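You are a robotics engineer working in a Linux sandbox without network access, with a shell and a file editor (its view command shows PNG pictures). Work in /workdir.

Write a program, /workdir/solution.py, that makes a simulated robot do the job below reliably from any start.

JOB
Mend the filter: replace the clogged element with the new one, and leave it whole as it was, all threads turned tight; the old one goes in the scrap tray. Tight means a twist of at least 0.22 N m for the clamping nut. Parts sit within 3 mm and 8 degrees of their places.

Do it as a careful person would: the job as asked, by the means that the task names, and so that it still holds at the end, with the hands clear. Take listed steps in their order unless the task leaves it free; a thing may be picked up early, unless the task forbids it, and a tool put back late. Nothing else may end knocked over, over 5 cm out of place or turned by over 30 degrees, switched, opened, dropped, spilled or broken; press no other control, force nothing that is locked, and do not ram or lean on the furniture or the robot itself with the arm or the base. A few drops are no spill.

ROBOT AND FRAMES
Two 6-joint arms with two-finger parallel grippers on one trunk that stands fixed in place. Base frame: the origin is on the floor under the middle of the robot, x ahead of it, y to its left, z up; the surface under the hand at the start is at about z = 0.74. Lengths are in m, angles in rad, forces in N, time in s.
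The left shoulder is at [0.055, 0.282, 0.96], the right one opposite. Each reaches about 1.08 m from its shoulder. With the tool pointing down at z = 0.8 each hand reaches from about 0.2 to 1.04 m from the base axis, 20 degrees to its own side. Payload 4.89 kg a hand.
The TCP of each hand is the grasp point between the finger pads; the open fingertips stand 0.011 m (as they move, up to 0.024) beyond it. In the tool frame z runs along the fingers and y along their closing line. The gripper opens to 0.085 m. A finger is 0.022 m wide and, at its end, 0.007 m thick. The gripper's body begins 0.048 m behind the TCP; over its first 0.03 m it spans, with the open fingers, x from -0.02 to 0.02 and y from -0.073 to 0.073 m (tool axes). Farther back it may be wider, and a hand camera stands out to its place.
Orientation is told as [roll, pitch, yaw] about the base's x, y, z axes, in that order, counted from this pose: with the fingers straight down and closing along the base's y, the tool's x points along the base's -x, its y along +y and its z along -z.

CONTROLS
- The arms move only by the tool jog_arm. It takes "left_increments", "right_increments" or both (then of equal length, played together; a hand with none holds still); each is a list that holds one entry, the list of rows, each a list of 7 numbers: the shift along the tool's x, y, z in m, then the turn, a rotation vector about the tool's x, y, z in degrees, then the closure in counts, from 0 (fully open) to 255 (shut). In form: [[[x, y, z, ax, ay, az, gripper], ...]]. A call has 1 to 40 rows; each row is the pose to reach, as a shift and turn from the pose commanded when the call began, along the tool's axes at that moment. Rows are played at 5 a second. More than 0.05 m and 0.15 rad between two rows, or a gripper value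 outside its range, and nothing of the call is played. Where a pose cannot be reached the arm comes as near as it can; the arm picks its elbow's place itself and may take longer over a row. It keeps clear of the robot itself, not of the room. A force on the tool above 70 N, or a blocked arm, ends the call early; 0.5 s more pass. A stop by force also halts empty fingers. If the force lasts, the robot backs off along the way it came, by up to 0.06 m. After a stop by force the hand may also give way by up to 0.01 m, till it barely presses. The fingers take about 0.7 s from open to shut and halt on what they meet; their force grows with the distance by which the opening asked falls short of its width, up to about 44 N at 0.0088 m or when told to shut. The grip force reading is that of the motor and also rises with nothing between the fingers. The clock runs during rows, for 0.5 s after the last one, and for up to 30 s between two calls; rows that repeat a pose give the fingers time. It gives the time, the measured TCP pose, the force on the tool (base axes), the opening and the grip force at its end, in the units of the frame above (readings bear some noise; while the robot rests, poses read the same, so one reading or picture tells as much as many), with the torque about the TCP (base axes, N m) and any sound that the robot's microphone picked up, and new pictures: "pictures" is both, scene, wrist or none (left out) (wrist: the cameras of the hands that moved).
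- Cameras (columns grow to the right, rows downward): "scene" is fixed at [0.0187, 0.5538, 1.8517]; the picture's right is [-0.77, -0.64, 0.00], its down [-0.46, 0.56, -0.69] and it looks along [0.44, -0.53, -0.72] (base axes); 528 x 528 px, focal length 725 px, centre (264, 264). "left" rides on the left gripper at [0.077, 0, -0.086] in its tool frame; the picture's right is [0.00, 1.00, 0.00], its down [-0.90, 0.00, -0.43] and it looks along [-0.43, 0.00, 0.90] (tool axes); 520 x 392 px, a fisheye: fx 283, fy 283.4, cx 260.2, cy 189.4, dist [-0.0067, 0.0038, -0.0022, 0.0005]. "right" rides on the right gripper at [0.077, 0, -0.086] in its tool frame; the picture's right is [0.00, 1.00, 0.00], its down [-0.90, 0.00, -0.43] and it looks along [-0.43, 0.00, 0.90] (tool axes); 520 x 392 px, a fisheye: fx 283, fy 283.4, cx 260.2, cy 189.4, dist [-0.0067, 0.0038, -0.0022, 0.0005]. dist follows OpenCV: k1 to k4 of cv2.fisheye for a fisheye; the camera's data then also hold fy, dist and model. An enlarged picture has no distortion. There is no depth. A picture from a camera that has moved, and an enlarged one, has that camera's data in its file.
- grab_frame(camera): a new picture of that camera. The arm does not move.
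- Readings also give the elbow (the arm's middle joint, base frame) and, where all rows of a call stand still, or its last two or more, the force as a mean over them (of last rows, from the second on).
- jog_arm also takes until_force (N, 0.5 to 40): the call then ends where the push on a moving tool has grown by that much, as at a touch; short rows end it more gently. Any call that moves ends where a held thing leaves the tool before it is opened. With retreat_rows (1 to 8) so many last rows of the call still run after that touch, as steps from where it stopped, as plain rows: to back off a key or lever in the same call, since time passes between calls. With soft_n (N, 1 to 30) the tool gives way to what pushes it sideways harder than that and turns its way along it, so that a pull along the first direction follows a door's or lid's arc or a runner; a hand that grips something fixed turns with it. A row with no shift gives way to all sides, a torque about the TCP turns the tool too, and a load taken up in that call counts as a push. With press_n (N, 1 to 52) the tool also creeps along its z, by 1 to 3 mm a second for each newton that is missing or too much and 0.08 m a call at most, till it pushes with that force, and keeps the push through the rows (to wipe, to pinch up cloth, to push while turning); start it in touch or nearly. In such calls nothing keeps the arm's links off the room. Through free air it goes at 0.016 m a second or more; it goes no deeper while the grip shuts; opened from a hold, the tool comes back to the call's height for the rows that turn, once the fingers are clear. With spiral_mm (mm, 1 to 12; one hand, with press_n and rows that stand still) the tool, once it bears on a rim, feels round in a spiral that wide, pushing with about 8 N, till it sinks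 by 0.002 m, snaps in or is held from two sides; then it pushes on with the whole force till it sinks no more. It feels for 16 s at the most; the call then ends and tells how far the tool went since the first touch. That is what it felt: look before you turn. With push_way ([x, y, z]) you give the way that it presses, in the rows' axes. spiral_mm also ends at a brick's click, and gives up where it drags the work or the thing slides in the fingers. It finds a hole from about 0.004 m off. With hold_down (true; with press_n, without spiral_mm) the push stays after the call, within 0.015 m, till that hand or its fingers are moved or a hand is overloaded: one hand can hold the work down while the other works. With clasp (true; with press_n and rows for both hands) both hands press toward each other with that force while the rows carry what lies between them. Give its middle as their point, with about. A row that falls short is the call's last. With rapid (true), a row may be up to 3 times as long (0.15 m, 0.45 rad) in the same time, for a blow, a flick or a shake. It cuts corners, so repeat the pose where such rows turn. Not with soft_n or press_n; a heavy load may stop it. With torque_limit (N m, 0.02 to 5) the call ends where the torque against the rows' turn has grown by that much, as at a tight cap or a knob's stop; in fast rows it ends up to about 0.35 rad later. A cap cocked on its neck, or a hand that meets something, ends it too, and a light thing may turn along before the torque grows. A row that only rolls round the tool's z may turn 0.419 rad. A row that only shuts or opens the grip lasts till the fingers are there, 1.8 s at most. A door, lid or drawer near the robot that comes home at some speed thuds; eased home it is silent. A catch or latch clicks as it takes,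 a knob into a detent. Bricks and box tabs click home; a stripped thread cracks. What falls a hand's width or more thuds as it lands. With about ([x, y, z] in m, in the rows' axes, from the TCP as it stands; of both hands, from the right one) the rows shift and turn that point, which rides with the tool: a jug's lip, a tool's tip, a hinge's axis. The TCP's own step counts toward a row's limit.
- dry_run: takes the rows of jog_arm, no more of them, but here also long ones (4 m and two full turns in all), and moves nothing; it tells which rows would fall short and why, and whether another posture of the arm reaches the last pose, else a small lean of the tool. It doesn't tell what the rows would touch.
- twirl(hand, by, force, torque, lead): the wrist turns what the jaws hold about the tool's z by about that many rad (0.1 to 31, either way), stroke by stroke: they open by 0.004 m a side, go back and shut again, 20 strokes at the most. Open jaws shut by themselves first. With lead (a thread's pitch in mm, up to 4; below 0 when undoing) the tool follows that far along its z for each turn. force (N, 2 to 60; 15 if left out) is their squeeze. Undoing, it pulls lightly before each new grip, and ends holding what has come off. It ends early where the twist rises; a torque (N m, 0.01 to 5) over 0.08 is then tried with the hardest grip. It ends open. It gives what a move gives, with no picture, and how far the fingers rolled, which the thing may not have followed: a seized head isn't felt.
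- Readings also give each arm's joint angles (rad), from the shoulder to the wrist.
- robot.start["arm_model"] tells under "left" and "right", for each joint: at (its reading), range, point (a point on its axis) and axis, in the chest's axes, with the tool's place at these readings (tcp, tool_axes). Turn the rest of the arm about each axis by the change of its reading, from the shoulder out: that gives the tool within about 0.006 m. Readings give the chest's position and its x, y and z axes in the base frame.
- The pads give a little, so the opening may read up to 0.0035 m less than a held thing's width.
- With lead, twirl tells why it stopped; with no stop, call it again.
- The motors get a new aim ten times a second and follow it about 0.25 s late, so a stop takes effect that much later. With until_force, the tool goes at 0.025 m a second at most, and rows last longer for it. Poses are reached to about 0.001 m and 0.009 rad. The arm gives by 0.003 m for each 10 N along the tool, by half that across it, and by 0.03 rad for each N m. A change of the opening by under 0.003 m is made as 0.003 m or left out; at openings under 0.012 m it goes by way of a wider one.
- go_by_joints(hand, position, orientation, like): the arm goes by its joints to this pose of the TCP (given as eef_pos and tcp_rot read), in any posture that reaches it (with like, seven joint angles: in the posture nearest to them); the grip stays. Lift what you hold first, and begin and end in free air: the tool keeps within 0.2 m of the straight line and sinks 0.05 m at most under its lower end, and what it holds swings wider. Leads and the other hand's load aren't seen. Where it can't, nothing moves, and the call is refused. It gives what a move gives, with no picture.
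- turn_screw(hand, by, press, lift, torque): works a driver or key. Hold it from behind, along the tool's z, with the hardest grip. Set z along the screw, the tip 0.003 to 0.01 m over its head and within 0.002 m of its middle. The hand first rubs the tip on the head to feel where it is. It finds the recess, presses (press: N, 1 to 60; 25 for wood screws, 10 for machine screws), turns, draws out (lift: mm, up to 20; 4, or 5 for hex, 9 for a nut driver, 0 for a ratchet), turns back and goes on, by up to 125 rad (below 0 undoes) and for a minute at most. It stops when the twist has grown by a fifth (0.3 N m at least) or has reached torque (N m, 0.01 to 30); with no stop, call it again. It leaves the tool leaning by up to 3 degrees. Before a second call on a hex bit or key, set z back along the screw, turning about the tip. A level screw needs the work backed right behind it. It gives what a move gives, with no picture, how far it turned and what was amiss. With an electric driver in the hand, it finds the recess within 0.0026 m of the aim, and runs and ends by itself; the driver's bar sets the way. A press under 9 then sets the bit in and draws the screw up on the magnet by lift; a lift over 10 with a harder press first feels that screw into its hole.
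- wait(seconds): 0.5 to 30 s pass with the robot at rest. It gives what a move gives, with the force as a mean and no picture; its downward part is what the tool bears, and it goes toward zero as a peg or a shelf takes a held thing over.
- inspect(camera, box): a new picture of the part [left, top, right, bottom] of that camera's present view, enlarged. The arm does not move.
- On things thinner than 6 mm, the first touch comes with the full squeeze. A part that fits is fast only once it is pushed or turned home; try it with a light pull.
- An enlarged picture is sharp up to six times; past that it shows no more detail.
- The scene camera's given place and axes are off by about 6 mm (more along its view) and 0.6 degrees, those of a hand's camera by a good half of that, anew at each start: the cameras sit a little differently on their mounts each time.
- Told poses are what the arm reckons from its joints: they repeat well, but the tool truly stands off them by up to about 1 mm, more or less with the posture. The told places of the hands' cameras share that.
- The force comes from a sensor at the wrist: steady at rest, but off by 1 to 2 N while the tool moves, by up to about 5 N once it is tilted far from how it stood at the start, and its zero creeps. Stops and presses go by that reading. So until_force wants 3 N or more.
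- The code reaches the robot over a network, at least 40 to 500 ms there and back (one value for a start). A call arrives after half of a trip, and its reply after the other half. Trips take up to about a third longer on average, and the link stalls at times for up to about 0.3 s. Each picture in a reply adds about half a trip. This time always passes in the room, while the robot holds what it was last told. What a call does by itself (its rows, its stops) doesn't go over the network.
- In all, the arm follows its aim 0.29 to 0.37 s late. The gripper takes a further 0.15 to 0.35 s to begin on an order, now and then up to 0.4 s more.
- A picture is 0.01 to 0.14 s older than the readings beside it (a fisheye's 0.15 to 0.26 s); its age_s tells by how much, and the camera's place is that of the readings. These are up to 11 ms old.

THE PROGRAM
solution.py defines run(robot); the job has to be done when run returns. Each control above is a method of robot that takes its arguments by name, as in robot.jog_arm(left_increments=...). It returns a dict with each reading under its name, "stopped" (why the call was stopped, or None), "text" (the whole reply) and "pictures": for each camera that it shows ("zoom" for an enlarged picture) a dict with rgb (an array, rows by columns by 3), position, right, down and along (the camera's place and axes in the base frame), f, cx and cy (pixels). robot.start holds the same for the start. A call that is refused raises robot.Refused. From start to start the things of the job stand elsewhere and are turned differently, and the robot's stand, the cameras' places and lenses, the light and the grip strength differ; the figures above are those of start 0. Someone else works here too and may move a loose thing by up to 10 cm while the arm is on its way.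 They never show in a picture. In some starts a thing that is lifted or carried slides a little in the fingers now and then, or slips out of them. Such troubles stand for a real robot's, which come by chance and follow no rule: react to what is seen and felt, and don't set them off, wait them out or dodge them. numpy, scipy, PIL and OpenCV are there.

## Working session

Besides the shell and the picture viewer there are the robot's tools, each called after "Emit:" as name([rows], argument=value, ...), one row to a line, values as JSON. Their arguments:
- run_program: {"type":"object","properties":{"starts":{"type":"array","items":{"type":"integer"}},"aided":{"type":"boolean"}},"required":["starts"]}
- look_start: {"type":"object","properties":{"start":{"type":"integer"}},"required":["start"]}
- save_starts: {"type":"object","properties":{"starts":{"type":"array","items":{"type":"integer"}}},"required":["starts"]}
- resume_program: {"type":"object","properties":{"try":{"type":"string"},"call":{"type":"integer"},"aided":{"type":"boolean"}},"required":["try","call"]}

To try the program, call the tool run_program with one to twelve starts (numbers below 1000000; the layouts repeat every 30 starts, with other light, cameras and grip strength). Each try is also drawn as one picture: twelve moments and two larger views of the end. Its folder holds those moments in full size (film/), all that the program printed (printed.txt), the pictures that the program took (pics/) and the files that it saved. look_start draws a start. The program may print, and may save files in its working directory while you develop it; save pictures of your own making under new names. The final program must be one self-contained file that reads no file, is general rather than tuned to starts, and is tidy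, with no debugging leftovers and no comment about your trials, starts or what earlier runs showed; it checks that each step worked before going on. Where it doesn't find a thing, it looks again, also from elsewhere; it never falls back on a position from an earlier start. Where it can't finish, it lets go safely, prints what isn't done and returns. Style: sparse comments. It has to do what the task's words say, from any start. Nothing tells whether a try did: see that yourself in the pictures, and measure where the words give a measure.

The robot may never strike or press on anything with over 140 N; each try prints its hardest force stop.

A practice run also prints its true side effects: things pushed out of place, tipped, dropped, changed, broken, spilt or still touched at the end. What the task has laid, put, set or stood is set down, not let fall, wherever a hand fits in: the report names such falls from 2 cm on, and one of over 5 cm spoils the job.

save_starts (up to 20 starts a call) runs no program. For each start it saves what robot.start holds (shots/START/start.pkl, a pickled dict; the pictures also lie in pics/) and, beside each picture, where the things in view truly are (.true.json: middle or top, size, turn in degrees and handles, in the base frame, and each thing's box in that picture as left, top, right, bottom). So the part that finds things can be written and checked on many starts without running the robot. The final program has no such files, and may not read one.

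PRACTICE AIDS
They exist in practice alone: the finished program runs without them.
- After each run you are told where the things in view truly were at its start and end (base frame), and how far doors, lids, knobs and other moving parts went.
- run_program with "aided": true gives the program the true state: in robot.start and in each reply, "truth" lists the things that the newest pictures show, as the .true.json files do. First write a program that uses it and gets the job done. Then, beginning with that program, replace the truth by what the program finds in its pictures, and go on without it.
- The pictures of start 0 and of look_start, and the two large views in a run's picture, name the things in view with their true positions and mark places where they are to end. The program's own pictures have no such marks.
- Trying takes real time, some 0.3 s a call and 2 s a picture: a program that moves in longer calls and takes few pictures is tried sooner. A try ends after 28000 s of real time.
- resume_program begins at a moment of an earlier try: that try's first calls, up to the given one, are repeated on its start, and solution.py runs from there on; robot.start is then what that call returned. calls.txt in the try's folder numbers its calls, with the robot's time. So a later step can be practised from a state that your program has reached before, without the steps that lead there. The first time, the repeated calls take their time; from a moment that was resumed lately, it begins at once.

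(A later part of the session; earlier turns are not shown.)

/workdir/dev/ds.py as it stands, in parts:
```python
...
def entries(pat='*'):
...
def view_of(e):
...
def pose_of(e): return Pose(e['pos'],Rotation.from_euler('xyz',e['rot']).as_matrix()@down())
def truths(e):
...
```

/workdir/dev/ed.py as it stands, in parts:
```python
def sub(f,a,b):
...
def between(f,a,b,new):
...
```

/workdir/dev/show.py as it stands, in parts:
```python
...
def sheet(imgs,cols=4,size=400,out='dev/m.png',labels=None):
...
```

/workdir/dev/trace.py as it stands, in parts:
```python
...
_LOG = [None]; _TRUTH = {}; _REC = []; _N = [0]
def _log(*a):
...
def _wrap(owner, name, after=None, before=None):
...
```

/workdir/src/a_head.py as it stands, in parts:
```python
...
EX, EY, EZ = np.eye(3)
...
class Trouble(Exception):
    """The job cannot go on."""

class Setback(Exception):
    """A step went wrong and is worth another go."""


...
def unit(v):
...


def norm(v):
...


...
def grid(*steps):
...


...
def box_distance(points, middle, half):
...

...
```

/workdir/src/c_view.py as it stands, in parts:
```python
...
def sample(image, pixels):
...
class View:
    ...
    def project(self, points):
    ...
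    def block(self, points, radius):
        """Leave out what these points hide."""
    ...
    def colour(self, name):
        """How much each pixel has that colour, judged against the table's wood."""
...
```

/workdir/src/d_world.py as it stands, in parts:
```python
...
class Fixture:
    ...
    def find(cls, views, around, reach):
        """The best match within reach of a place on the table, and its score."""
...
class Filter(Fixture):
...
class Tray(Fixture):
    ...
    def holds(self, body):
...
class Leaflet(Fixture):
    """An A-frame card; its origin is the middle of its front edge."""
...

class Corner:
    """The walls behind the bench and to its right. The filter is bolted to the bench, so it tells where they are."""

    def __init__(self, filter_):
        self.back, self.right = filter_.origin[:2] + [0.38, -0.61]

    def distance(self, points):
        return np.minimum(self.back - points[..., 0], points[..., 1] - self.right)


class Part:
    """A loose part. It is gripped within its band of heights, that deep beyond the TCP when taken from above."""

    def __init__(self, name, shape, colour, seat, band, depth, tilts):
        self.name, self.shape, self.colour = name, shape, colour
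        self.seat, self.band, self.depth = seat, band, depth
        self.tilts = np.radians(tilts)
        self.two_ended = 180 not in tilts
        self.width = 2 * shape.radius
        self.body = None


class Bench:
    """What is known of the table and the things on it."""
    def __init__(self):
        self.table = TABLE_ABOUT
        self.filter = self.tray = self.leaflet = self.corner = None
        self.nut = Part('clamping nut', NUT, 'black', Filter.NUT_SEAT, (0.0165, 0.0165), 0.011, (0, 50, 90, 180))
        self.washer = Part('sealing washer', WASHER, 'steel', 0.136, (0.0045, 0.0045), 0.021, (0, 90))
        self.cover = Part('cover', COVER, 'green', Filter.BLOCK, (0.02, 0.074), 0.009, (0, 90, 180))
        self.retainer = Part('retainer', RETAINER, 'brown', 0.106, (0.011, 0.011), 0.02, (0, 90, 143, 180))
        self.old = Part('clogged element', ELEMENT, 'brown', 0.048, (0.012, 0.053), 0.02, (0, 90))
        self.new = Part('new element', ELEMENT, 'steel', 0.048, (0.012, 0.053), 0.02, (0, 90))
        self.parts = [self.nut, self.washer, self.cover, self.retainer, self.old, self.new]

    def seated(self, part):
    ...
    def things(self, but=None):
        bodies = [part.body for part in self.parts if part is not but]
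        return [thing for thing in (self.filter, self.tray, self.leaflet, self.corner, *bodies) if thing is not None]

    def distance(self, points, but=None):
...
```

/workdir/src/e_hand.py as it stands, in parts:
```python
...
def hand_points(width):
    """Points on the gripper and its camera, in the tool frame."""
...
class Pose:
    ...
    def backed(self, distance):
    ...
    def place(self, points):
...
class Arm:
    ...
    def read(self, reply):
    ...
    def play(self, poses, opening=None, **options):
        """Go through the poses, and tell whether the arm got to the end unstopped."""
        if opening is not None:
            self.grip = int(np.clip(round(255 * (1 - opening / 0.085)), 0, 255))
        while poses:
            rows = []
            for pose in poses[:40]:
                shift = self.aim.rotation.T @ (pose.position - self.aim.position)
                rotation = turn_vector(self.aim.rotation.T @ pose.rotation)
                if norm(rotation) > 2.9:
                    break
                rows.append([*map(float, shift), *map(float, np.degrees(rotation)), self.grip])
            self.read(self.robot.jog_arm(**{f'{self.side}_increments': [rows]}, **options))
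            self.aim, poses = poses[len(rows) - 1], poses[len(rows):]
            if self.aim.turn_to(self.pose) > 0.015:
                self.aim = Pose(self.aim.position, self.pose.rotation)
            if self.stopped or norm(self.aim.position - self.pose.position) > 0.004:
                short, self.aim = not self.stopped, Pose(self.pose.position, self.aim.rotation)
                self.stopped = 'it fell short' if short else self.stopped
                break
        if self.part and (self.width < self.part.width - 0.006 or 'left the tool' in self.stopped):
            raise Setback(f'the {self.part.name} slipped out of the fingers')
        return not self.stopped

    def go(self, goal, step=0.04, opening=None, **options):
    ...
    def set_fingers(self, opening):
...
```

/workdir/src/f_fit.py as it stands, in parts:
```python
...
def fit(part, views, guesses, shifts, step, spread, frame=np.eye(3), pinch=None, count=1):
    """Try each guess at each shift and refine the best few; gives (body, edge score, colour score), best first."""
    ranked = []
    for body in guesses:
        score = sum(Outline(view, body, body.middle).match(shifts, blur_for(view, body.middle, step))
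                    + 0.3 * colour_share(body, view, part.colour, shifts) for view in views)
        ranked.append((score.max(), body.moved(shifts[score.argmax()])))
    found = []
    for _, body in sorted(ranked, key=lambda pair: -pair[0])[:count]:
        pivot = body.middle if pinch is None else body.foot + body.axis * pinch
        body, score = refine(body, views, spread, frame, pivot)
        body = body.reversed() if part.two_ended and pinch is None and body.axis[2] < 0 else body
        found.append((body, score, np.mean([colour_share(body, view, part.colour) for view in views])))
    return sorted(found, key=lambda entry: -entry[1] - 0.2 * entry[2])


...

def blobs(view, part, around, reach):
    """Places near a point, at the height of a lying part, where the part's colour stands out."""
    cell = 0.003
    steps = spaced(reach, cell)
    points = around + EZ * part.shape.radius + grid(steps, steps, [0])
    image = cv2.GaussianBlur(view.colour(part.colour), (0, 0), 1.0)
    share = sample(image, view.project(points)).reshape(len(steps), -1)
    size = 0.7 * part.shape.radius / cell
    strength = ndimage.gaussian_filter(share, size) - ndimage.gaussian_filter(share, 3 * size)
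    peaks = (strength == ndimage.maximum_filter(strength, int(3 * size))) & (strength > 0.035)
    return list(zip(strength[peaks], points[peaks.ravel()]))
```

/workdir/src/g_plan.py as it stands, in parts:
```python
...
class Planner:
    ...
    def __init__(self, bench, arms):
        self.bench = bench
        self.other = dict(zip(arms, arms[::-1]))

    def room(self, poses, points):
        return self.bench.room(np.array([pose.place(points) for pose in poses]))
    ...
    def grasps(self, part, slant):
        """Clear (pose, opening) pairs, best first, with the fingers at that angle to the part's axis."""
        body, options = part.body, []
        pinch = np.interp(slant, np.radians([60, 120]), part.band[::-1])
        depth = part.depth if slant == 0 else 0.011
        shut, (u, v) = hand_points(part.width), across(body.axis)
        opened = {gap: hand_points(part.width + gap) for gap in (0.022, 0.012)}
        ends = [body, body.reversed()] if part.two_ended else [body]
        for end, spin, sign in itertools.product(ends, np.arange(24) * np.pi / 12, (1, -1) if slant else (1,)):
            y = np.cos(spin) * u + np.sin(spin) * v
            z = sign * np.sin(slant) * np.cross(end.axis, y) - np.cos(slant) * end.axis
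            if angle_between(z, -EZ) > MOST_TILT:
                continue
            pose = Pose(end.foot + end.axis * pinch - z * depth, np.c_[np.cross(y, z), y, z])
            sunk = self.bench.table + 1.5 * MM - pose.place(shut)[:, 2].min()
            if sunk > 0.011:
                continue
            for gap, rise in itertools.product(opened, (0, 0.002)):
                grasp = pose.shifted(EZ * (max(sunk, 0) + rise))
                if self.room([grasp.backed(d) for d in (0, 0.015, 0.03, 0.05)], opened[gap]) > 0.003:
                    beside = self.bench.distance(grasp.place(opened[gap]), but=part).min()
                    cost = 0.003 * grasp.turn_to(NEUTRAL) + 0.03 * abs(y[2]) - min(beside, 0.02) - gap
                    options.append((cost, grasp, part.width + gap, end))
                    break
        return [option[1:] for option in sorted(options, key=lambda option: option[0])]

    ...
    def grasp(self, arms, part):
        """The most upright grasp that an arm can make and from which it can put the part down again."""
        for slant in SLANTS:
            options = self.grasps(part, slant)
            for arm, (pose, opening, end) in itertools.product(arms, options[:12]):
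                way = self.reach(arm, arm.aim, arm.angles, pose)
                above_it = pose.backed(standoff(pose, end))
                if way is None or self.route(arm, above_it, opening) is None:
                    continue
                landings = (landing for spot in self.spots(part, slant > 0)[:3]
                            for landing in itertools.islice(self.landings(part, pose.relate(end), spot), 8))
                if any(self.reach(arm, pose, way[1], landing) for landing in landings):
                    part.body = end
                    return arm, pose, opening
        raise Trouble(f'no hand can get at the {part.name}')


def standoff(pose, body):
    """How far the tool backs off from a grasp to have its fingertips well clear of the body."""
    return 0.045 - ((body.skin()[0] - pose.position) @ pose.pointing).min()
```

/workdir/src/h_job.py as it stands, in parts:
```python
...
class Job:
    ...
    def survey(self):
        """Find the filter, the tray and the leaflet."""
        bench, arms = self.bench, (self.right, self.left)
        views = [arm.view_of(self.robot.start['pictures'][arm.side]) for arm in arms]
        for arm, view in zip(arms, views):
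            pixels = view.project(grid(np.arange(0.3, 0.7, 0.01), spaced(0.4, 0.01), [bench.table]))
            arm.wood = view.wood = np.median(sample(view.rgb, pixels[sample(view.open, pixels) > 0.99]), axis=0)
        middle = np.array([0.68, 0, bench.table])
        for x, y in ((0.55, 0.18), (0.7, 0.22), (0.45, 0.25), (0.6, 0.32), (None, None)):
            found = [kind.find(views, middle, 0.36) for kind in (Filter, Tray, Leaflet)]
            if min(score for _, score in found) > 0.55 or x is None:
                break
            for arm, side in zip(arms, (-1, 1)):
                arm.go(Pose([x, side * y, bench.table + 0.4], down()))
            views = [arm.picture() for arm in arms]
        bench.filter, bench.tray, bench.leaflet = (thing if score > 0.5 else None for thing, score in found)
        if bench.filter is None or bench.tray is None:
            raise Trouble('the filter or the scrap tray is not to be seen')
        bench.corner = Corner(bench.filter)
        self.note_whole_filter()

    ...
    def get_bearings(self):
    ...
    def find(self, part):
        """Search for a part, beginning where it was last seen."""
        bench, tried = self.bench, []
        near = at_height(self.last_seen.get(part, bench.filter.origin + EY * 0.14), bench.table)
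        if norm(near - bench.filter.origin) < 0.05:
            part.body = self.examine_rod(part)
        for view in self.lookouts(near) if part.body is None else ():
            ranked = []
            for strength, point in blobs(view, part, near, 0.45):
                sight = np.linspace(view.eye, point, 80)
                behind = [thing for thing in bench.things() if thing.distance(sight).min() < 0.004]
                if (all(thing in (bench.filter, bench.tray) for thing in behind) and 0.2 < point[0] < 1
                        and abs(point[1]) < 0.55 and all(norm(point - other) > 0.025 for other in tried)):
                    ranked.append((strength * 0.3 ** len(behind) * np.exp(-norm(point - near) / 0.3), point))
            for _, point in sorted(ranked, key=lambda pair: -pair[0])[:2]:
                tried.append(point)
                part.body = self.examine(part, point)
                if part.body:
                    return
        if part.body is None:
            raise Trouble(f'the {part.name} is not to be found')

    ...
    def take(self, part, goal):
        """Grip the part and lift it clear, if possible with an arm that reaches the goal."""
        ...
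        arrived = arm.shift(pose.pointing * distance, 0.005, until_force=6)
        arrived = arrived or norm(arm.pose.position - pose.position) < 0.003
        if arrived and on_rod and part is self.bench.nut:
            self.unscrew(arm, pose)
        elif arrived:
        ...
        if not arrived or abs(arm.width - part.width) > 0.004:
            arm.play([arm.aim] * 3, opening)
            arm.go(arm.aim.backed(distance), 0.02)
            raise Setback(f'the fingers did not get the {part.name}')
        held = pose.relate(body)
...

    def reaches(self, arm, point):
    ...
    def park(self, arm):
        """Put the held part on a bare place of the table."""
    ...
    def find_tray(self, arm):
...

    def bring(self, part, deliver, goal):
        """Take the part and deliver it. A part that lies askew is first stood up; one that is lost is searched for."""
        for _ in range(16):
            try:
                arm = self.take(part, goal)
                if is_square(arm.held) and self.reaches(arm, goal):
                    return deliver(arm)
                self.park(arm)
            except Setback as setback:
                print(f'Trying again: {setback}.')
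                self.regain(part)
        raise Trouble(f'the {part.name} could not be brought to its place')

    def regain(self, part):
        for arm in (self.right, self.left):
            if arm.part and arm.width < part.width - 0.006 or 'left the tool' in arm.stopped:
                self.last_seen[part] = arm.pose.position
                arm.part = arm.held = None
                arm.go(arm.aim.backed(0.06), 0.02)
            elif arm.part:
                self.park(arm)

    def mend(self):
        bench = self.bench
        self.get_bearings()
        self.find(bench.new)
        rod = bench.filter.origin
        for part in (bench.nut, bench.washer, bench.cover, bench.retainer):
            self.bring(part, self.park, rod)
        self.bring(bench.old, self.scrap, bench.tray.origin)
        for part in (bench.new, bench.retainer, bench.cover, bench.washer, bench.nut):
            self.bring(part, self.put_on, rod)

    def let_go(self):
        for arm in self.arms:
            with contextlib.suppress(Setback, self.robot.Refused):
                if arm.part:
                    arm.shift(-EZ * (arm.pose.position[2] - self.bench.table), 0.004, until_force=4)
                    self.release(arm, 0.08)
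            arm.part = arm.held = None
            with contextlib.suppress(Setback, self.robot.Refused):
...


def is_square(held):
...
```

```bash
cd /workdir && cat dev/build.sh dev/trace.py dev/ed.py dev/lg.sh dev/replay.py dev/ds.py dev/t12.py; ls dev dev/set | head -80; ls runs
```

```text
#!/bin/bash
cd /workdir; if [ "$1" = final ]; then cat src/*.py > solution.py; else cat src/*.py dev/trace.py "$@" > solution.py; fi; python3 -m py_compile solution.py; wc -l solution.py


# ================= practice wrapper (not part of the final program)
import pickle as _pk, time as _tm, traceback as _tb, functools as _ft, sys as _sys
np.set_printoptions(suppress=True, linewidth=200, precision=4)
_LOG = [None]; _TRUTH = {}; _REC = []; _N = [0]
def _log(*a):
    print(*a, file=_LOG[0], flush=True)
def _b(b):
    return 'None' if b is None else f'mid={b.middle.round(4)} ax={b.axis.round(3)}'
class _Robot:
    def __init__(s, robot):
        s._r, s.start, s.Refused = robot, robot.start, robot.Refused
        s._keep('start', {}, robot.start)
    def _keep(s, name, kw, r):
        d = dict(r)
        d['pictures'] = {k: {**p, 'rgb': cv2.imencode('.png', np.asarray(p['rgb']))[1]} for k, p in (r.get('pictures') or {}).items()}
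        if _REC is not None:
            with open('rec.pkl', 'ab') as f: _pk.dump((name, kw, d), f)
        for t in r.get('truth', []):
            if 'centre' in t: _TRUTH[t['name']] = (_N[0], t)
    def __getattr__(s, name):
        def call(**kw):
            _N[0] += 1
            try: r = getattr(s._r, name)(**kw)
            except s.Refused as e:
                _log(_N[0], name, 'REFUSED', e, kw); raise
            s._keep(name, kw, r)
            h = kw.get('hand') or kw.get('camera') or ('left' if 'left_increments' in kw else 'right')
            opts = {k: v for k, v in kw.items() if 'increments' not in k and k not in ('hand', 'camera')}
            if h + '_eef_pos' in r:
                rows = kw.get(h + '_increments', [[]])[0]
                extra = [l for l in r['text'].split('\n') if not l.startswith(('left', 'right', 'chest', 'time', 'stopped'))]
                _log(f"{_N[0]:4d} {r['time']:.1f} {name[:4]} {h[0]} n={len(rows)} g={rows[-1][6] if rows else ''}", opts or '', 'p', r[h + '_eef_pos'], 'rot', r[h + '_tcp_rot'], 'F', r[h + '_wrist_force'], 'T', r[h + '_wrist_torque'], 'w', r[h + '_width'], (r['stopped'] or '')[:110], extra or '')
            else:
                _log(f'{_N[0]:4d} {name} {h[0]}', opts or '', r['text'][:300] if name == 'dry_run' else '')
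            return r
        return call
_TN = {'clamping nut': 'nut', 'sealing washer': 'washer', 'cover': 'cover', 'retainer': 'retainer', 'clogged element': 'clogged', 'new element': 'new element'}
def _true(part):
    for k, (n, t) in _TRUTH.items():
        if _TN[part.name] in k and 'goal' not in k and ('nut' not in k or 'clamping' in k) and n >= _N[0] - 1: return f" TRUE {t['centre']} tilt {t.get('tilt')} yaw {t.get('yaw')}"
    return ''
def _wrap(owner, name, after=None, before=None):
    f = owner[name] if isinstance(owner, dict) else getattr(owner, name)
    @_ft.wraps(f)
    def g(*a, **k):
        if before: before(*a, **k)
        t = _tm.process_time(); r = f(*a, **k)
        if after: _log(f'     > {name}', after(r, *a, **k), f'[{_tm.process_time() - t:.1f}s]')
        return r
    if isinstance(owner, dict): owner[name] = g
    else: setattr(owner, name, g)
_G = globals()
_wrap(_G, 'calibrate', lambda r, *a: f'mount {(r[0][:3] * 1e3).round(1)} {np.degrees(r[0][3:]).round(2)} o {r[1].origin} score {r[2]:.2f}')
_wrap(_G, 'fit', lambda r, part, *a, **k: f'{part.name} ' + ' | '.join(f'{_b(b)} e={e:.2f} c={c:.2f}' for b, e, c in r[:2]) + _true(part))
_wrap(Job, 'gauge', lambda r, s, arm: f'{arm.side} {r.origin}')
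_wrap(Job, 'survey', lambda r, s: ' '.join(f'{t.origin} {t.yaw:.2f}' for t in (s.bench.filter, s.bench.tray, s.bench.leaflet) if t))
_wrap(Job, 'see_held', lambda r, s, arm: f'{arm.part.name} tool: {_b(arm.held)} world: {_b(arm.pose.carry(arm.held))}' + _true(arm.part), lambda s, arm: _log('     < held', _b(arm.held)))
_wrap(Job, 'find', lambda r, s, part: f'{part.name} {_b(part.body)}', lambda s, part: _log('=== find', part.name, s.last_seen.get(part)))
_wrap(Job, 'examine', None, lambda s, part, point: _log('     < examine', point))
_wrap(Job, 'find_tray', lambda r, s, arm: f'{r.origin} {r.yaw:.2f} {_TRUTH.get("scrap tray", (0, {}))[1].get("centre")}')
_wrap(Job, 'bring', None, lambda s, part, deliver, goal: _log('=== bring', part.name, deliver.__name__))
_wrap(Job, 'regain', None, lambda s, part: _log('=== SETBACK', _sys.exc_info()[1]))
_wrap(Planner, 'grasp', lambda r, s, arms, part: f'{r[0].side} p={r[1].position} z={r[1].pointing.round(2)} x={r[1].rotation[:, 0].round(2)} open={r[2]:.3f}')
_wrap(_G, 'is_bare', lambda r, v, spot: f'{spot} {r}')
_run = run
def run(robot):
    _LOG[0] = open('log.txt', 'w') if _REC is not None else _sys.stdout
    try: _G.get('_main', _run)(_Robot(robot))
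    except Exception:
        _log(_tb.format_exc()); print(_tb.format_exc()[-600:])
def sub(f,a,b):
    f='src/'+{'a':'a_head','b':'b_shapes','c':'c_view','d':'d_world','e':'e_hand','f':'f_fit','g':'g_plan','h':'h_job'}.get(f,f)+'.py'
    s=open(f).read(); assert s.count(a)==1,(f,a,s.count(a)); open(f,'w').write(s.replace(a,b))
def between(f,a,b,new):
    f='src/'+{'a':'a_head','b':'b_shapes','c':'c_view','d':'d_world','e':'e_hand','f':'f_fit','g':'g_plan','h':'h_job'}.get(f,f)+'.py'
    s=open(f).read(); assert s.count(a)==1,(f,a,s.count(a)); i=s.index(a); j=s.index(b,i+len(a)) if b else len(s)
    open(f,'w').write(s[:i]+new+s[j:])
#!/bin/bash
# compact log: lg.sh RUN from to
sed -n "${2:-1},${3:-\$}p" runs/$1/log.txt | sed -e 's/ rot \[\([^]]*\)\]/ r[\1]/; s/, / /g; s/  */ /g; s/stopped in row/ST/; s/the force on the tool changed.*/force/' | cut -c1-${4:-230}
"""replay a recorded run offline with the current source: python3 dev/replay.py RUN [extra files]"""
exec(open('dev/cal0.py').read()); exec(compile(open('dev/trace.py').read(),'dev/trace.py','exec'))
def records(run):
    out=[]
    with open(f'runs/{run}/rec.pkl','rb') as f:
        while True:
            try: out.append(pickle.load(f))
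            except EOFError: return out
def decode(r):
    return {**r,'pictures':{k:{**p,'rgb':cv2.imdecode(p['rgb'],1)} for k,p in r['pictures'].items()}}
class Diverged(BaseException): pass
class Replay:
    class Refused(Exception): pass
    def __init__(s,run): s.rec=records(run); s.start=decode(s.rec[0][2]); s.i=0
    def __getattr__(s,name):
        def call(**kw):
            s.i+=1
            if s.i>=len(s.rec) or s.rec[s.i][0]!=name: raise Diverged(f'{s.i} {name}')
            return decode(s.rec[s.i][2])
        return call
if __name__=='__main__':
    _REC=None
    for f in sys.argv[2:]: exec(compile(open(f).read(),f,'exec'))
    try: run(Replay(sys.argv[1]))
    except Diverged as e: print('diverged at',e)
exec(open('dev/cal0.py').read())
TN={'clamping nut':'nut','sealing washer':'washer','filter cover':'cover','retainer':'retainer','clogged element':'old','new element':'new'}
def entries(pat='*'):
    for f in sorted(glob.glob(f'dev/set/{pat}.pkl')): yield from pickle.load(open(f,'rb'))
def view_of(e):
    v=View({**e['pic'],'rgb':cv2.imdecode(e['pic']['rgb'],1)},e['mount'],e['wood'])
    return v
def pose_of(e): return Pose(e['pos'],Rotation.from_euler('xyz',e['rot']).as_matrix()@down())
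def truths(e):
    out={}
    for t in e['truth'] or []:
        for k,v in TN.items():
            if k in t['name'] and 'centre' in t and 'goal' not in t['name']: out[v]=t
    return out
def true_body(e,name):
    """upright parts only; shifted into the arm's own frame"""
    t=truths(e)[name]; T0=np.array([[.595,.645,.695,.745][np.abs(np.array([.595,.645,.695,.745])-e['origin'][0]).argmin()],[-.06,-.01,.04][np.abs(np.array([-.06,-.01,.04])-e['origin'][1]).argmin()],.74])
    sh=getattr(Bench(),name).shape
    return Body(sh,np.array(t['centre'])+e['origin']-T0-EZ*sh.height/2)
exec(open('dev/ds.py').read())
ims=[];done=set()
for e in entries():
    if e['kind']=='grab_frame' and e['ctx'] and 'find new' in e['ctx'][0] and e['run'] not in done:
        done.add(e['run']); v=view_of(e); v.block(pose_of(e).place(hand_points(.085)),.006)
        b=Bench(); t=np.array(truths(e)['new']['centre']); near=e['origin']+EY*.14
        F=Filter(e['origin'],0); c=sorted(blobs(v,b.new,near,.45),key=lambda x:-x[0])
        tr=[(round(s,2),round(norm((p-t)[:2]),3)) for s,p in c if norm((p-t)[:2])<.05]
        fl=[round(s,2) for s,p in c if F.distance(np.linspace(v.eye,p,80)).min()<.004]
        ot=[(round(s,2),(p-e['origin'])[:2].round(2).tolist()) for s,p in c if norm((p-t)[:2])>=.05 and F.distance(np.linspace(v.eye,p,80)).min()>=.004 and p[0]<e['origin'][0]+.09 and p[0]>.3 and abs(p[1])<.5]
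        print(e['run'],'true',*[f'{a}/{b}' for a,b in tr],'filter',*fl,'other',*[f'{a}{b}' for a,b in ot[:4]])
        if len(ims)<8 and e['run'][-2:] in ('29','t0','20','13'): ims+=[v.rgb,np.dstack([v.colour('steel')]*3)*255]
sheet(ims,4,400)
dev:
build.sh
cal0.py
ds.py
e1.py
e10.py
e11.py
e12.py
e2.py
e3.py
e4.py
e5.py
e6.py
e7.py
e8.py
e9.py
ed.py
harvest.py
lg.sh
lib.py
lib0.py
m.png
mont.py
mounts.pkl
mounts2.pkl
replay.py
scenes0.png
scenes1.png
scenes2.png
set
show.py
t1.py
t10.py
t11.py
t12.py
t13.py
t2.py
t3.py
t4.py
t5.py
t6.py
t7.py
t8.py
t9.py
tab.py
trace.py

dev/set:
019_start1.pkl
022_start0.pkl
022_start13.pkl
022_start2.pkl
022_start20.pkl
022_start24.pkl
022_start27.pkl
022_start29.pkl
022_start3.pkl
022_start5.pkl
022_start6.pkl
022_start9.pkl
003_start24
004_start24
005_start24
006_start24
007_start24
008_start24
009_start24
010_start24
011_start24
012_start24
013_start24
014_start24
015_start24
016_start0
017_start1
017_start13
017_start15
017_start2
017_start20
017_start23
017_start24
017_start29
017_start3
017_start5
017_start6
017_start9
018_start1
019_start1
020_start1
021_start1
022_start0
022_start13
022_start2
022_start20
022_start23
022_start24
022_start27
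022_start29
022_start3
022_start5
022_start6
022_start9
```

```bash
cd /workdir && cat > /tmp/e.py <<'EOF'
import sys; sys.path.insert(0,'dev')
from ed import *
between('f','def blobs(',None,'''def sight_meets(thing, eye, points, floor):
    """Which sight lines through these points meet the thing on their way to the floor."""
    ways = unit(points - eye)
    gone, met = np.zeros(len(points)), np.zeros(len(points), bool)
    for _ in range(20):
        gap = thing.distance(eye + ways * gone[:, None])
        met |= gap < 0.005
        gone = np.minimum(gone + np.abs(gap), (floor - eye[2]) / ways[:, 2])
    return met


def blobs(view, part, bench):
    """Places on the bench, at the height of a lying part, where the part's colour stands out from what is known."""
    cell = 0.003
    xs, ys = np.arange(-0.45, 0.4, cell), np.arange(-0.6, 0.55, cell)
    points = bench.filter.origin + grid(xs, ys, [part.shape.radius])
    share = sample(cv2.GaussianBlur(view.colour(part.colour), (0, 0), 1.0), view.project(points))
    for thing in bench.things(but=part):
        if thing is not bench.tray:
            lit = np.flatnonzero(share > 0.02)
            share[lit[sight_meets(thing, view.eye, points[lit], bench.table)]] *= 0.25 * (thing is bench.filter)
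    share, size = share.reshape(len(xs), -1), 0.7 * part.shape.radius / cell
    strength = ndimage.gaussian_filter(share, size) - ndimage.gaussian_filter(share, 3 * size)
    peaks = (strength == ndimage.maximum_filter(strength, int(3 * size))) & (strength > 0.02)
    return list(zip(strength[peaks], points[peaks.ravel()]))


''')
between('d','class Corner:','class Part:','''class Surroundings:
    """The walls and the other work on the bench. The filter is bolted down, so it tells where they are."""

    BACK, RIGHT = 0.38, -0.61
    CLUTTER = [([0.4, -0.6, 0], [0.11, 0.31, 0.2]), ([0.4, 0.8, 0], [0.13, 0.37, 0.2]),
               ([0.4, 0.9, 0], [0.23, 0.29, 0.28]), ([0, 0.9, 0], [0.4, 0.36, 0.1])]

    def __init__(self, filter_):
        self.origin = filter_.origin

    def distance(self, points):
        q = points - self.origin
        return np.minimum.reduce([self.BACK - q[..., 0], q[..., 1] - self.RIGHT,
                                  *(box_distance(q, middle, half) for middle, half in self.CLUTTER)])


''')
sub('d','self.leaflet = self.corner = None','self.leaflet = self.surroundings = None')
sub('d','''        bodies = [part.body for part in self.parts if part is not but]
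        return [thing for thing in (self.filter, self.tray, self.leaflet, self.corner, *bodies) if thing is not None]
''','''        bodies = [part.body for part in self.parts if part is not but]
        return [thing for thing in (self.filter, self.tray, self.leaflet, self.surroundings, *bodies) if thing]
''')
sub('h','bench.corner = Corner(bench.filter)','bench.surroundings = Surroundings(bench.filter)')
between('h','''            ranked = []
            for strength, point in blobs''','''                tried.append(point)''','''            ranked = [(strength * np.exp(-norm(point - near) / 0.3), point) for strength, point in blobs(view, part, bench)
                      if all(norm(point - other) > 0.025 for other in tried)]
            for _, point in sorted(ranked, key=lambda pair: -pair[0])[:2]:
''')
EOF
python3 /tmp/e.py; cat dev/cal0.py dev/harvest.py; cat > dev/t12.py <<'EOF'
exec(open('dev/ds.py').read())
import time
ims=[];done=set()
for e in entries():
    if e['kind']=='grab_frame' and e['ctx'] and 'find new' in e['ctx'][0] and e['run'] not in done:
        done.add(e['run']); v=view_of(e); v.block(pose_of(e).place(hand_points(.085)),.006)
        b=Bench(); t=np.array(truths(e)['new']['centre']); near=e['origin']+EY*.14
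        b.filter=Filter(e['origin'],0); b.table=e['origin'][2]; b.surroundings=Surroundings(b.filter)
        for p in b.parts[:-1]: p.body=b.seated(p)
        lf,sc=Leaflet.find([v],e['origin']+[.15,0,0],.3); b.leaflet=lf
        t0=time.time()
        c=sorted([(s*np.exp(-norm(p-near)/.3),s,p) for s,p in blobs(v,b.new,b)],key=lambda x:-x[0])
        print(e['run'],f'{time.time()-t0:.1f}s leaflet {sc:.2f}',*[f'{w:.3f}/{s:.2f}@{norm((p-t)[:2]):.3f}' for w,s,p in c[:5]])
EOF
python3 dev/t12.py
```

```text
import sys,glob,json,time; sys.path.insert(0,'dev')
from show import *
for f in sorted(glob.glob('src/*.py')): exec(compile(open(f).read(),f,'exec'))
np.set_printoptions(suppress=True,linewidth=170,precision=4)
def overlay(view, pts, col=(255,255,0), k=2, im=None):
    if im is None: im=cv2.resize(view.rgb.astype(np.uint8),None,fx=k,fy=k,interpolation=cv2.INTER_CUBIC)
    for u in view.project(pts):
        if np.abs(u).max()<5000: cv2.circle(im,tuple(int(x) for x in ((u+.5)*k-.5)*16),14,col,-1,cv2.LINE_AA,4)
    return im
def loadpic(path):
    p=json.load(open(path.replace('.png','.json'))); p={k:np.array(v) if isinstance(v,list) else v for k,v in p.items()}
    p['rgb']=np.array(Image.open(path).convert('RGB')); return p
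def shot_truth(s):
    T={}
    for f in glob.glob(f'shots/{s}/pics/*.true.json'):
        j=json.load(open(f))
        for t in (j if isinstance(j,list) else j.get('things',[])):
            if 'centre' in t: T[t['name']]=t
    return T
"""harvest.py RUN...: from recordings, collect every close-up with arm state, mount and truth -> dev/set/RUN.pkl"""
import re,os
exec(open('dev/replay.py').read().replace("__name__=='__main__'","0"))
os.makedirs('dev/set',exist_ok=True)
def harvest(run):
    rec=records(run); log=open(f'runs/{run}/log.txt').read().split('\n')
    cal=[l for l in log if '> calibrate' in l]; gau=[l for l in log if '> gauge' in l]
    if len(gau)<2: return
    nums=lambda s:[np.array(x.split(),float) for x in re.findall(r'\[([-0-9. e]+)\]',s)]
    mounts={}; org={}; last=None
    for l in log:
        if '> calibrate' in l: last=nums(l)
        if '> gauge' in l:
            side=l.split()[2]; o=nums(l)[0]; org[side]=o
            err=o[2]-last[2][2]
            mounts[side]=np.r_[last[0]*1e-3+err*np.array([0,0.43,-0.90]),np.radians(last[1])]
    R=Replay(run); arms={s:Arm(R,s) for s in ('right','left')}; wood={}
    for s,a in arms.items():
        v=a.view_of(R.start['pictures'][s]); px=v.project(grid(np.arange(0.3,0.7,0.01),spaced(0.4,0.01),[.74]))
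        wood[s]=np.median(sample(v.rgb,px[sample(v.open,px)>.99]),axis=0)
    ctx={}; step=''; 
    for i,l in enumerate(log):
        if l.startswith('==='): step=l
        m=re.match(r' *(\d+) (inspect|grab_frame)',l)
        if m: ctx[int(m[1])]=(step,log[i-1],log[i+1] if i+1<len(log) else '')
    out=[]; state={}
    for n,(name,kw,r) in enumerate(rec):
        if 'right_eef_pos' in r: state=r
        if name in('inspect','grab_frame'):
            s=kw['camera']; pic=r['pictures']['zoom' if name=='inspect' else s]
            out.append(dict(run=run,n=n,kind=name,side=s,pic=pic,mount=mounts[s],wood=wood[s],origin=org[s],pos=state[s+'_eef_pos'],rot=state[s+'_tcp_rot'],width=state[s+'_width'],truth=r.get('truth'),ctx=ctx.get(n)))
    pickle.dump(out,open(f'dev/set/{run}.pkl','wb'))
if __name__=='__main__':
    for r in sys.argv[1:]: harvest(r.replace('runs/',''))
019_start1 0.1s leaflet 0.82 0.249/0.37@0.007 0.041/0.06@0.113 0.039/0.05@0.108 0.039/0.07@0.103 0.028/0.04@0.063
022_start0 0.1s leaflet 0.86 0.284/0.40@0.026 0.050/0.06@0.020 0.050/0.08@0.141 0.040/0.06@0.107 0.039/0.05@0.127
022_start13 0.1s leaflet 0.89 0.182/0.37@0.018 0.050/0.08@0.087 0.039/0.05@0.158 0.039/0.05@0.112 0.036/0.05@0.136
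022_start2 0.1s leaflet 0.80 0.314/0.38@0.018 0.302/0.57@0.186 0.192/0.53@0.313 0.170/0.59@0.360 0.166/0.46@0.289
022_start20 0.2s leaflet 0.80 0.220/0.32@0.016 0.096/0.25@0.211 0.056/0.09@0.125 0.043/0.06@0.120 0.041/0.07@0.162
022_start24 0.2s leaflet 0.87 0.338/0.45@0.025 0.052/0.08@0.161 0.045/0.06@0.135 0.045/0.08@0.207 0.039/0.05@0.097
022_start27 0.2s leaflet 0.81 0.209/0.34@0.020 0.051/0.08@0.245 0.041/0.06@0.250 0.041/0.07@0.299 0.040/0.05@0.216
022_start29 0.2s leaflet 0.78 0.286/0.37@0.018 0.053/0.08@0.152 0.044/0.08@0.197 0.042/0.06@0.131 0.038/0.05@0.087
022_start3 0.1s leaflet 0.87 0.282/0.34@0.007 0.052/0.08@0.123 0.043/0.06@0.146 0.039/0.07@0.174 0.038/0.05@0.124
022_start5 0.2s leaflet 0.86 0.305/0.34@0.010 0.055/0.08@0.121 0.045/0.08@0.175 0.042/0.06@0.134 0.037/0.05@0.107
022_start6 0.1s leaflet 0.84 0.233/0.40@0.028 0.051/0.08@0.259 0.041/0.07@0.307 0.041/0.06@0.234 0.040/0.05@0.195
022_start9 0.1s leaflet 0.85 0.212/0.30@0.002 0.051/0.08@0.119 0.042/0.06@0.144 0.042/0.08@0.166 0.041/0.06@0.160
```

```bash
cd /workdir && for r in runs/022_*; do echo $r $(grep '> survey' $r/log.txt | cut -c1-200); done; cat > /tmp/t.py <<'EOF'
exec(open('dev/ds.py').read())
for e in entries('022_start2'):
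    if e['kind']=='grab_frame' and e['ctx'] and 'find new' in e['ctx'][0]:
        v=view_of(e); v.block(pose_of(e).place(hand_points(.085)),.006)
        lf,sc=Leaflet.find([v],e['origin']+[.15,0,0],.3); print(lf.origin,lf.yaw,sc)
        print([t for t in e['truth'] if 'leaf' in t['name'] or 'card' in t['name']])
        sheet([v.rgb,np.dstack([v.colour('steel')]*3)*255],2,520); break
EOF
python3 /tmp/t.py
```

```text
runs/022_start0 > survey [ 0.5958 -0.0086 0.74 ] 0.00 [ 0.6273 -0.25 0.74 ] 0.00 [ 0.7686 -0.0927 0.74 ] 0.08 [5.4s]
runs/022_start13 > survey [0.5958 0.0414 0.74 ] -0.03 [ 0.6244 -0.1958 0.74 ] -0.02 [0.7544 0.0856 0.74 ] -0.02 [5.2s]
runs/022_start2 > survey [0.6442 0.0386 0.74 ] -0.05 [ 0.6744 -0.2056 0.74 ] 0.02 [0.77 0.0486 0.74 ] -0.10 [6.1s]
runs/022_start20 > survey [0.5927 0.0414 0.74 ] 0.02 [ 0.6258 -0.1973 0.74 ] 0.02 [0.7157 0.1346 0.74 ] -0.05 [6.4s]
runs/022_start23 > survey [ 0.7444 -0.0129 0.74 ] -0.05 [ 0.78 -0.2473 0.74 ] 0.02 [0.9129 0.1 0.74 ] -0.07 [5.2s]
runs/022_start24 > survey [0.5927 0.0414 0.74 ] 0.02 [ 0.6244 -0.2 0.74 ] 0.03 [0.723 0.03 0.74 ] 0.02 [5.5s]
runs/022_start27 > survey [ 0.5958 -0.06 0.74 ] 0.02 [ 0.6286 -0.3027 0.74 ] 0.03 [ 0.7058 -0.067 0.74 ] 0.02 [5.4s]
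runs/022_start29 > survey [0.5958 0.0327 0.74 ] 0.02 [ 0.6286 -0.2042 0.74 ] 0.00 [ 0.7327 -0.0285 0.74 ] 0.15 [6.4s]
runs/022_start3 > survey [0.6914 0.0327 0.74 ] 0.00 [ 0.7258 -0.2058 0.74 ] 0.02 [0.8527 0.0542 0.74 ] 0.08 [5.4s]
runs/022_start5 > survey [ 0.6473 -0.01 0.74 ] 0.03 [ 0.6786 -0.2486 0.74 ] 0.00 [0.81 0.0713 0.74 ] -0.08 [5.1s]
runs/022_start6 > survey [0.6958 0.0427 0.74 ] -0.02 [ 0.73 -0.1958 0.74 ] 0.02 [0.85 0.1185 0.74 ] 0.05 [5.4s]
runs/022_start9 > survey [ 0.5986 -0.0527 0.74 ] -0.02 [ 0.6286 -0.2942 0.74 ] 0.00 [ 0.7186 -0.0714 0.74 ] 0.12 [6.0s]
[0.8026 0.2939 0.7404] -0.184 0.7958265847847672
[{'name': 'leaflet', 'centre': [0.867, 0.04, 0.873], 'size': [0.42, 0.193, 0.265], 'yaw': -97.0, 'tilt': 0, 'foot_top_z': [0.74, 1.005]}]
```

View /workdir/dev/m.png

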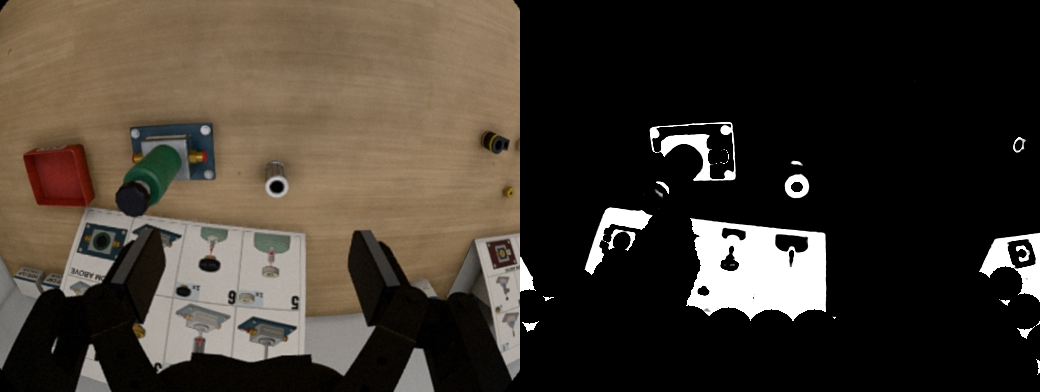

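```bash
cd /workdir && cat > /tmp/e.py <<'EOF'
import sys; sys.path.insert(0,'dev')
from ed import *
between('h','    def bring(self','    def let_go(self):','''    def bring(self, part, deliver, goal):
        """Take the part and deliver it. A part that lies askew is first stood up; one that is lost is searched for."""
        for _ in range(16):
            try:
                self.free_hands()
                arm = self.take(part, goal)
                if is_square(arm.held) and self.reaches(arm, goal):
                    return deliver(arm)
            except Setback as setback:
                print(f'Trying again: {setback}.')
        raise Trouble(f'the {part.name} could not be brought to its place')

    def free_hands(self):
        for arm in self.arms:
            if arm.has_lost():
                self.last_seen[arm.part] = arm.pose.position
                arm.part = arm.held = None
                arm.go(arm.aim.backed(0.06), 0.02)
            elif arm.part:
                self.park(arm)

    def is_scrapped(self):
        old = self.bench.old
        self.find_tray(self.right)
        old.body = None
        self.find(old)
        return self.bench.tray.holds(old.body)

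    def mend(self):
        bench = self.bench
        self.get_bearings()
        self.find(bench.new)
        rod = bench.filter.origin
        for part in (bench.nut, bench.washer, bench.cover, bench.retainer):
            self.bring(part, self.park, rod)
        try:
            self.bring(bench.old, self.scrap, bench.tray.origin)
        except OutOfReach:
            if not bench.tray.holds(bench.old.body):
                raise
        for part in (bench.new, bench.retainer, bench.cover, bench.washer, bench.nut):
            self.bring(part, self.put_on, rod)
        if not self.is_scrapped():
            self.bring(bench.old, self.scrap, bench.tray.origin)

''')
sub('a','''class Setback(Exception):''','''class OutOfReach(Trouble):
    """No hand can get at a part."""


class Setback(Exception):''')
sub('g',"raise Trouble(f'no hand can get at","raise OutOfReach(f'no hand can get at")
sub('e','''        if self.part and (self.width < self.part.width - 0.006 or 'left the tool' in self.stopped):
            raise Setback(f'the {self.part.name} slipped out of the fingers')
        return not self.stopped
''','''        if self.has_lost():
            raise Setback(f'the {self.part.name} slipped out of the fingers')
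        return not self.stopped

    def has_lost(self):
        return self.part and (self.width < self.part.width - 0.006 or 'left the tool' in self.stopped)
''')
sub('g','''        self.other = dict(zip(arms, arms[::-1]))
''','''        self.other = dict(zip(arms, arms[::-1]))
        self.failed = []
''')
sub('g','''                    options.append((cost, grasp, part.width + gap, end))
''','''                    cost += 0.1 * sum(is_alike(grasp, other) for other in self.failed)
                    options.append((cost, grasp, part.width + gap, end))
''')
sub('g','''def standoff(pose, body):''','''def is_alike(grasp, other):
    return norm(grasp.position - other.position) < 0.01 and abs(grasp.rotation[:, 1] @ other.rotation[:, 1]) > 0.85


def standoff(pose, body):''')
sub('h','''            arm.play([arm.aim] * 3, opening)
            arm.go(arm.aim.backed(distance), 0.02)
''','''            self.plan.failed.append(pose)
            arm.set_fingers(opening)
            arm.go(arm.aim.backed(distance), 0.02)
''')
s=open('dev/trace.py').read()
s=s.replace("_wrap(Job, 'regain', None, lambda s, part: _log('=== SETBACK', _sys.exc_info()[1]))\n","""def print(*a, _p=print, **k):
    _p(*a, **k)
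    if 'file' not in k and _LOG[0] is not _sys.stdout: _log('=== PRINT', *a)
""")
open('dev/trace.py','w').write(s)
EOF
python3 /tmp/e.py && dev/build.sh
```

```text
1548 solution.py
```

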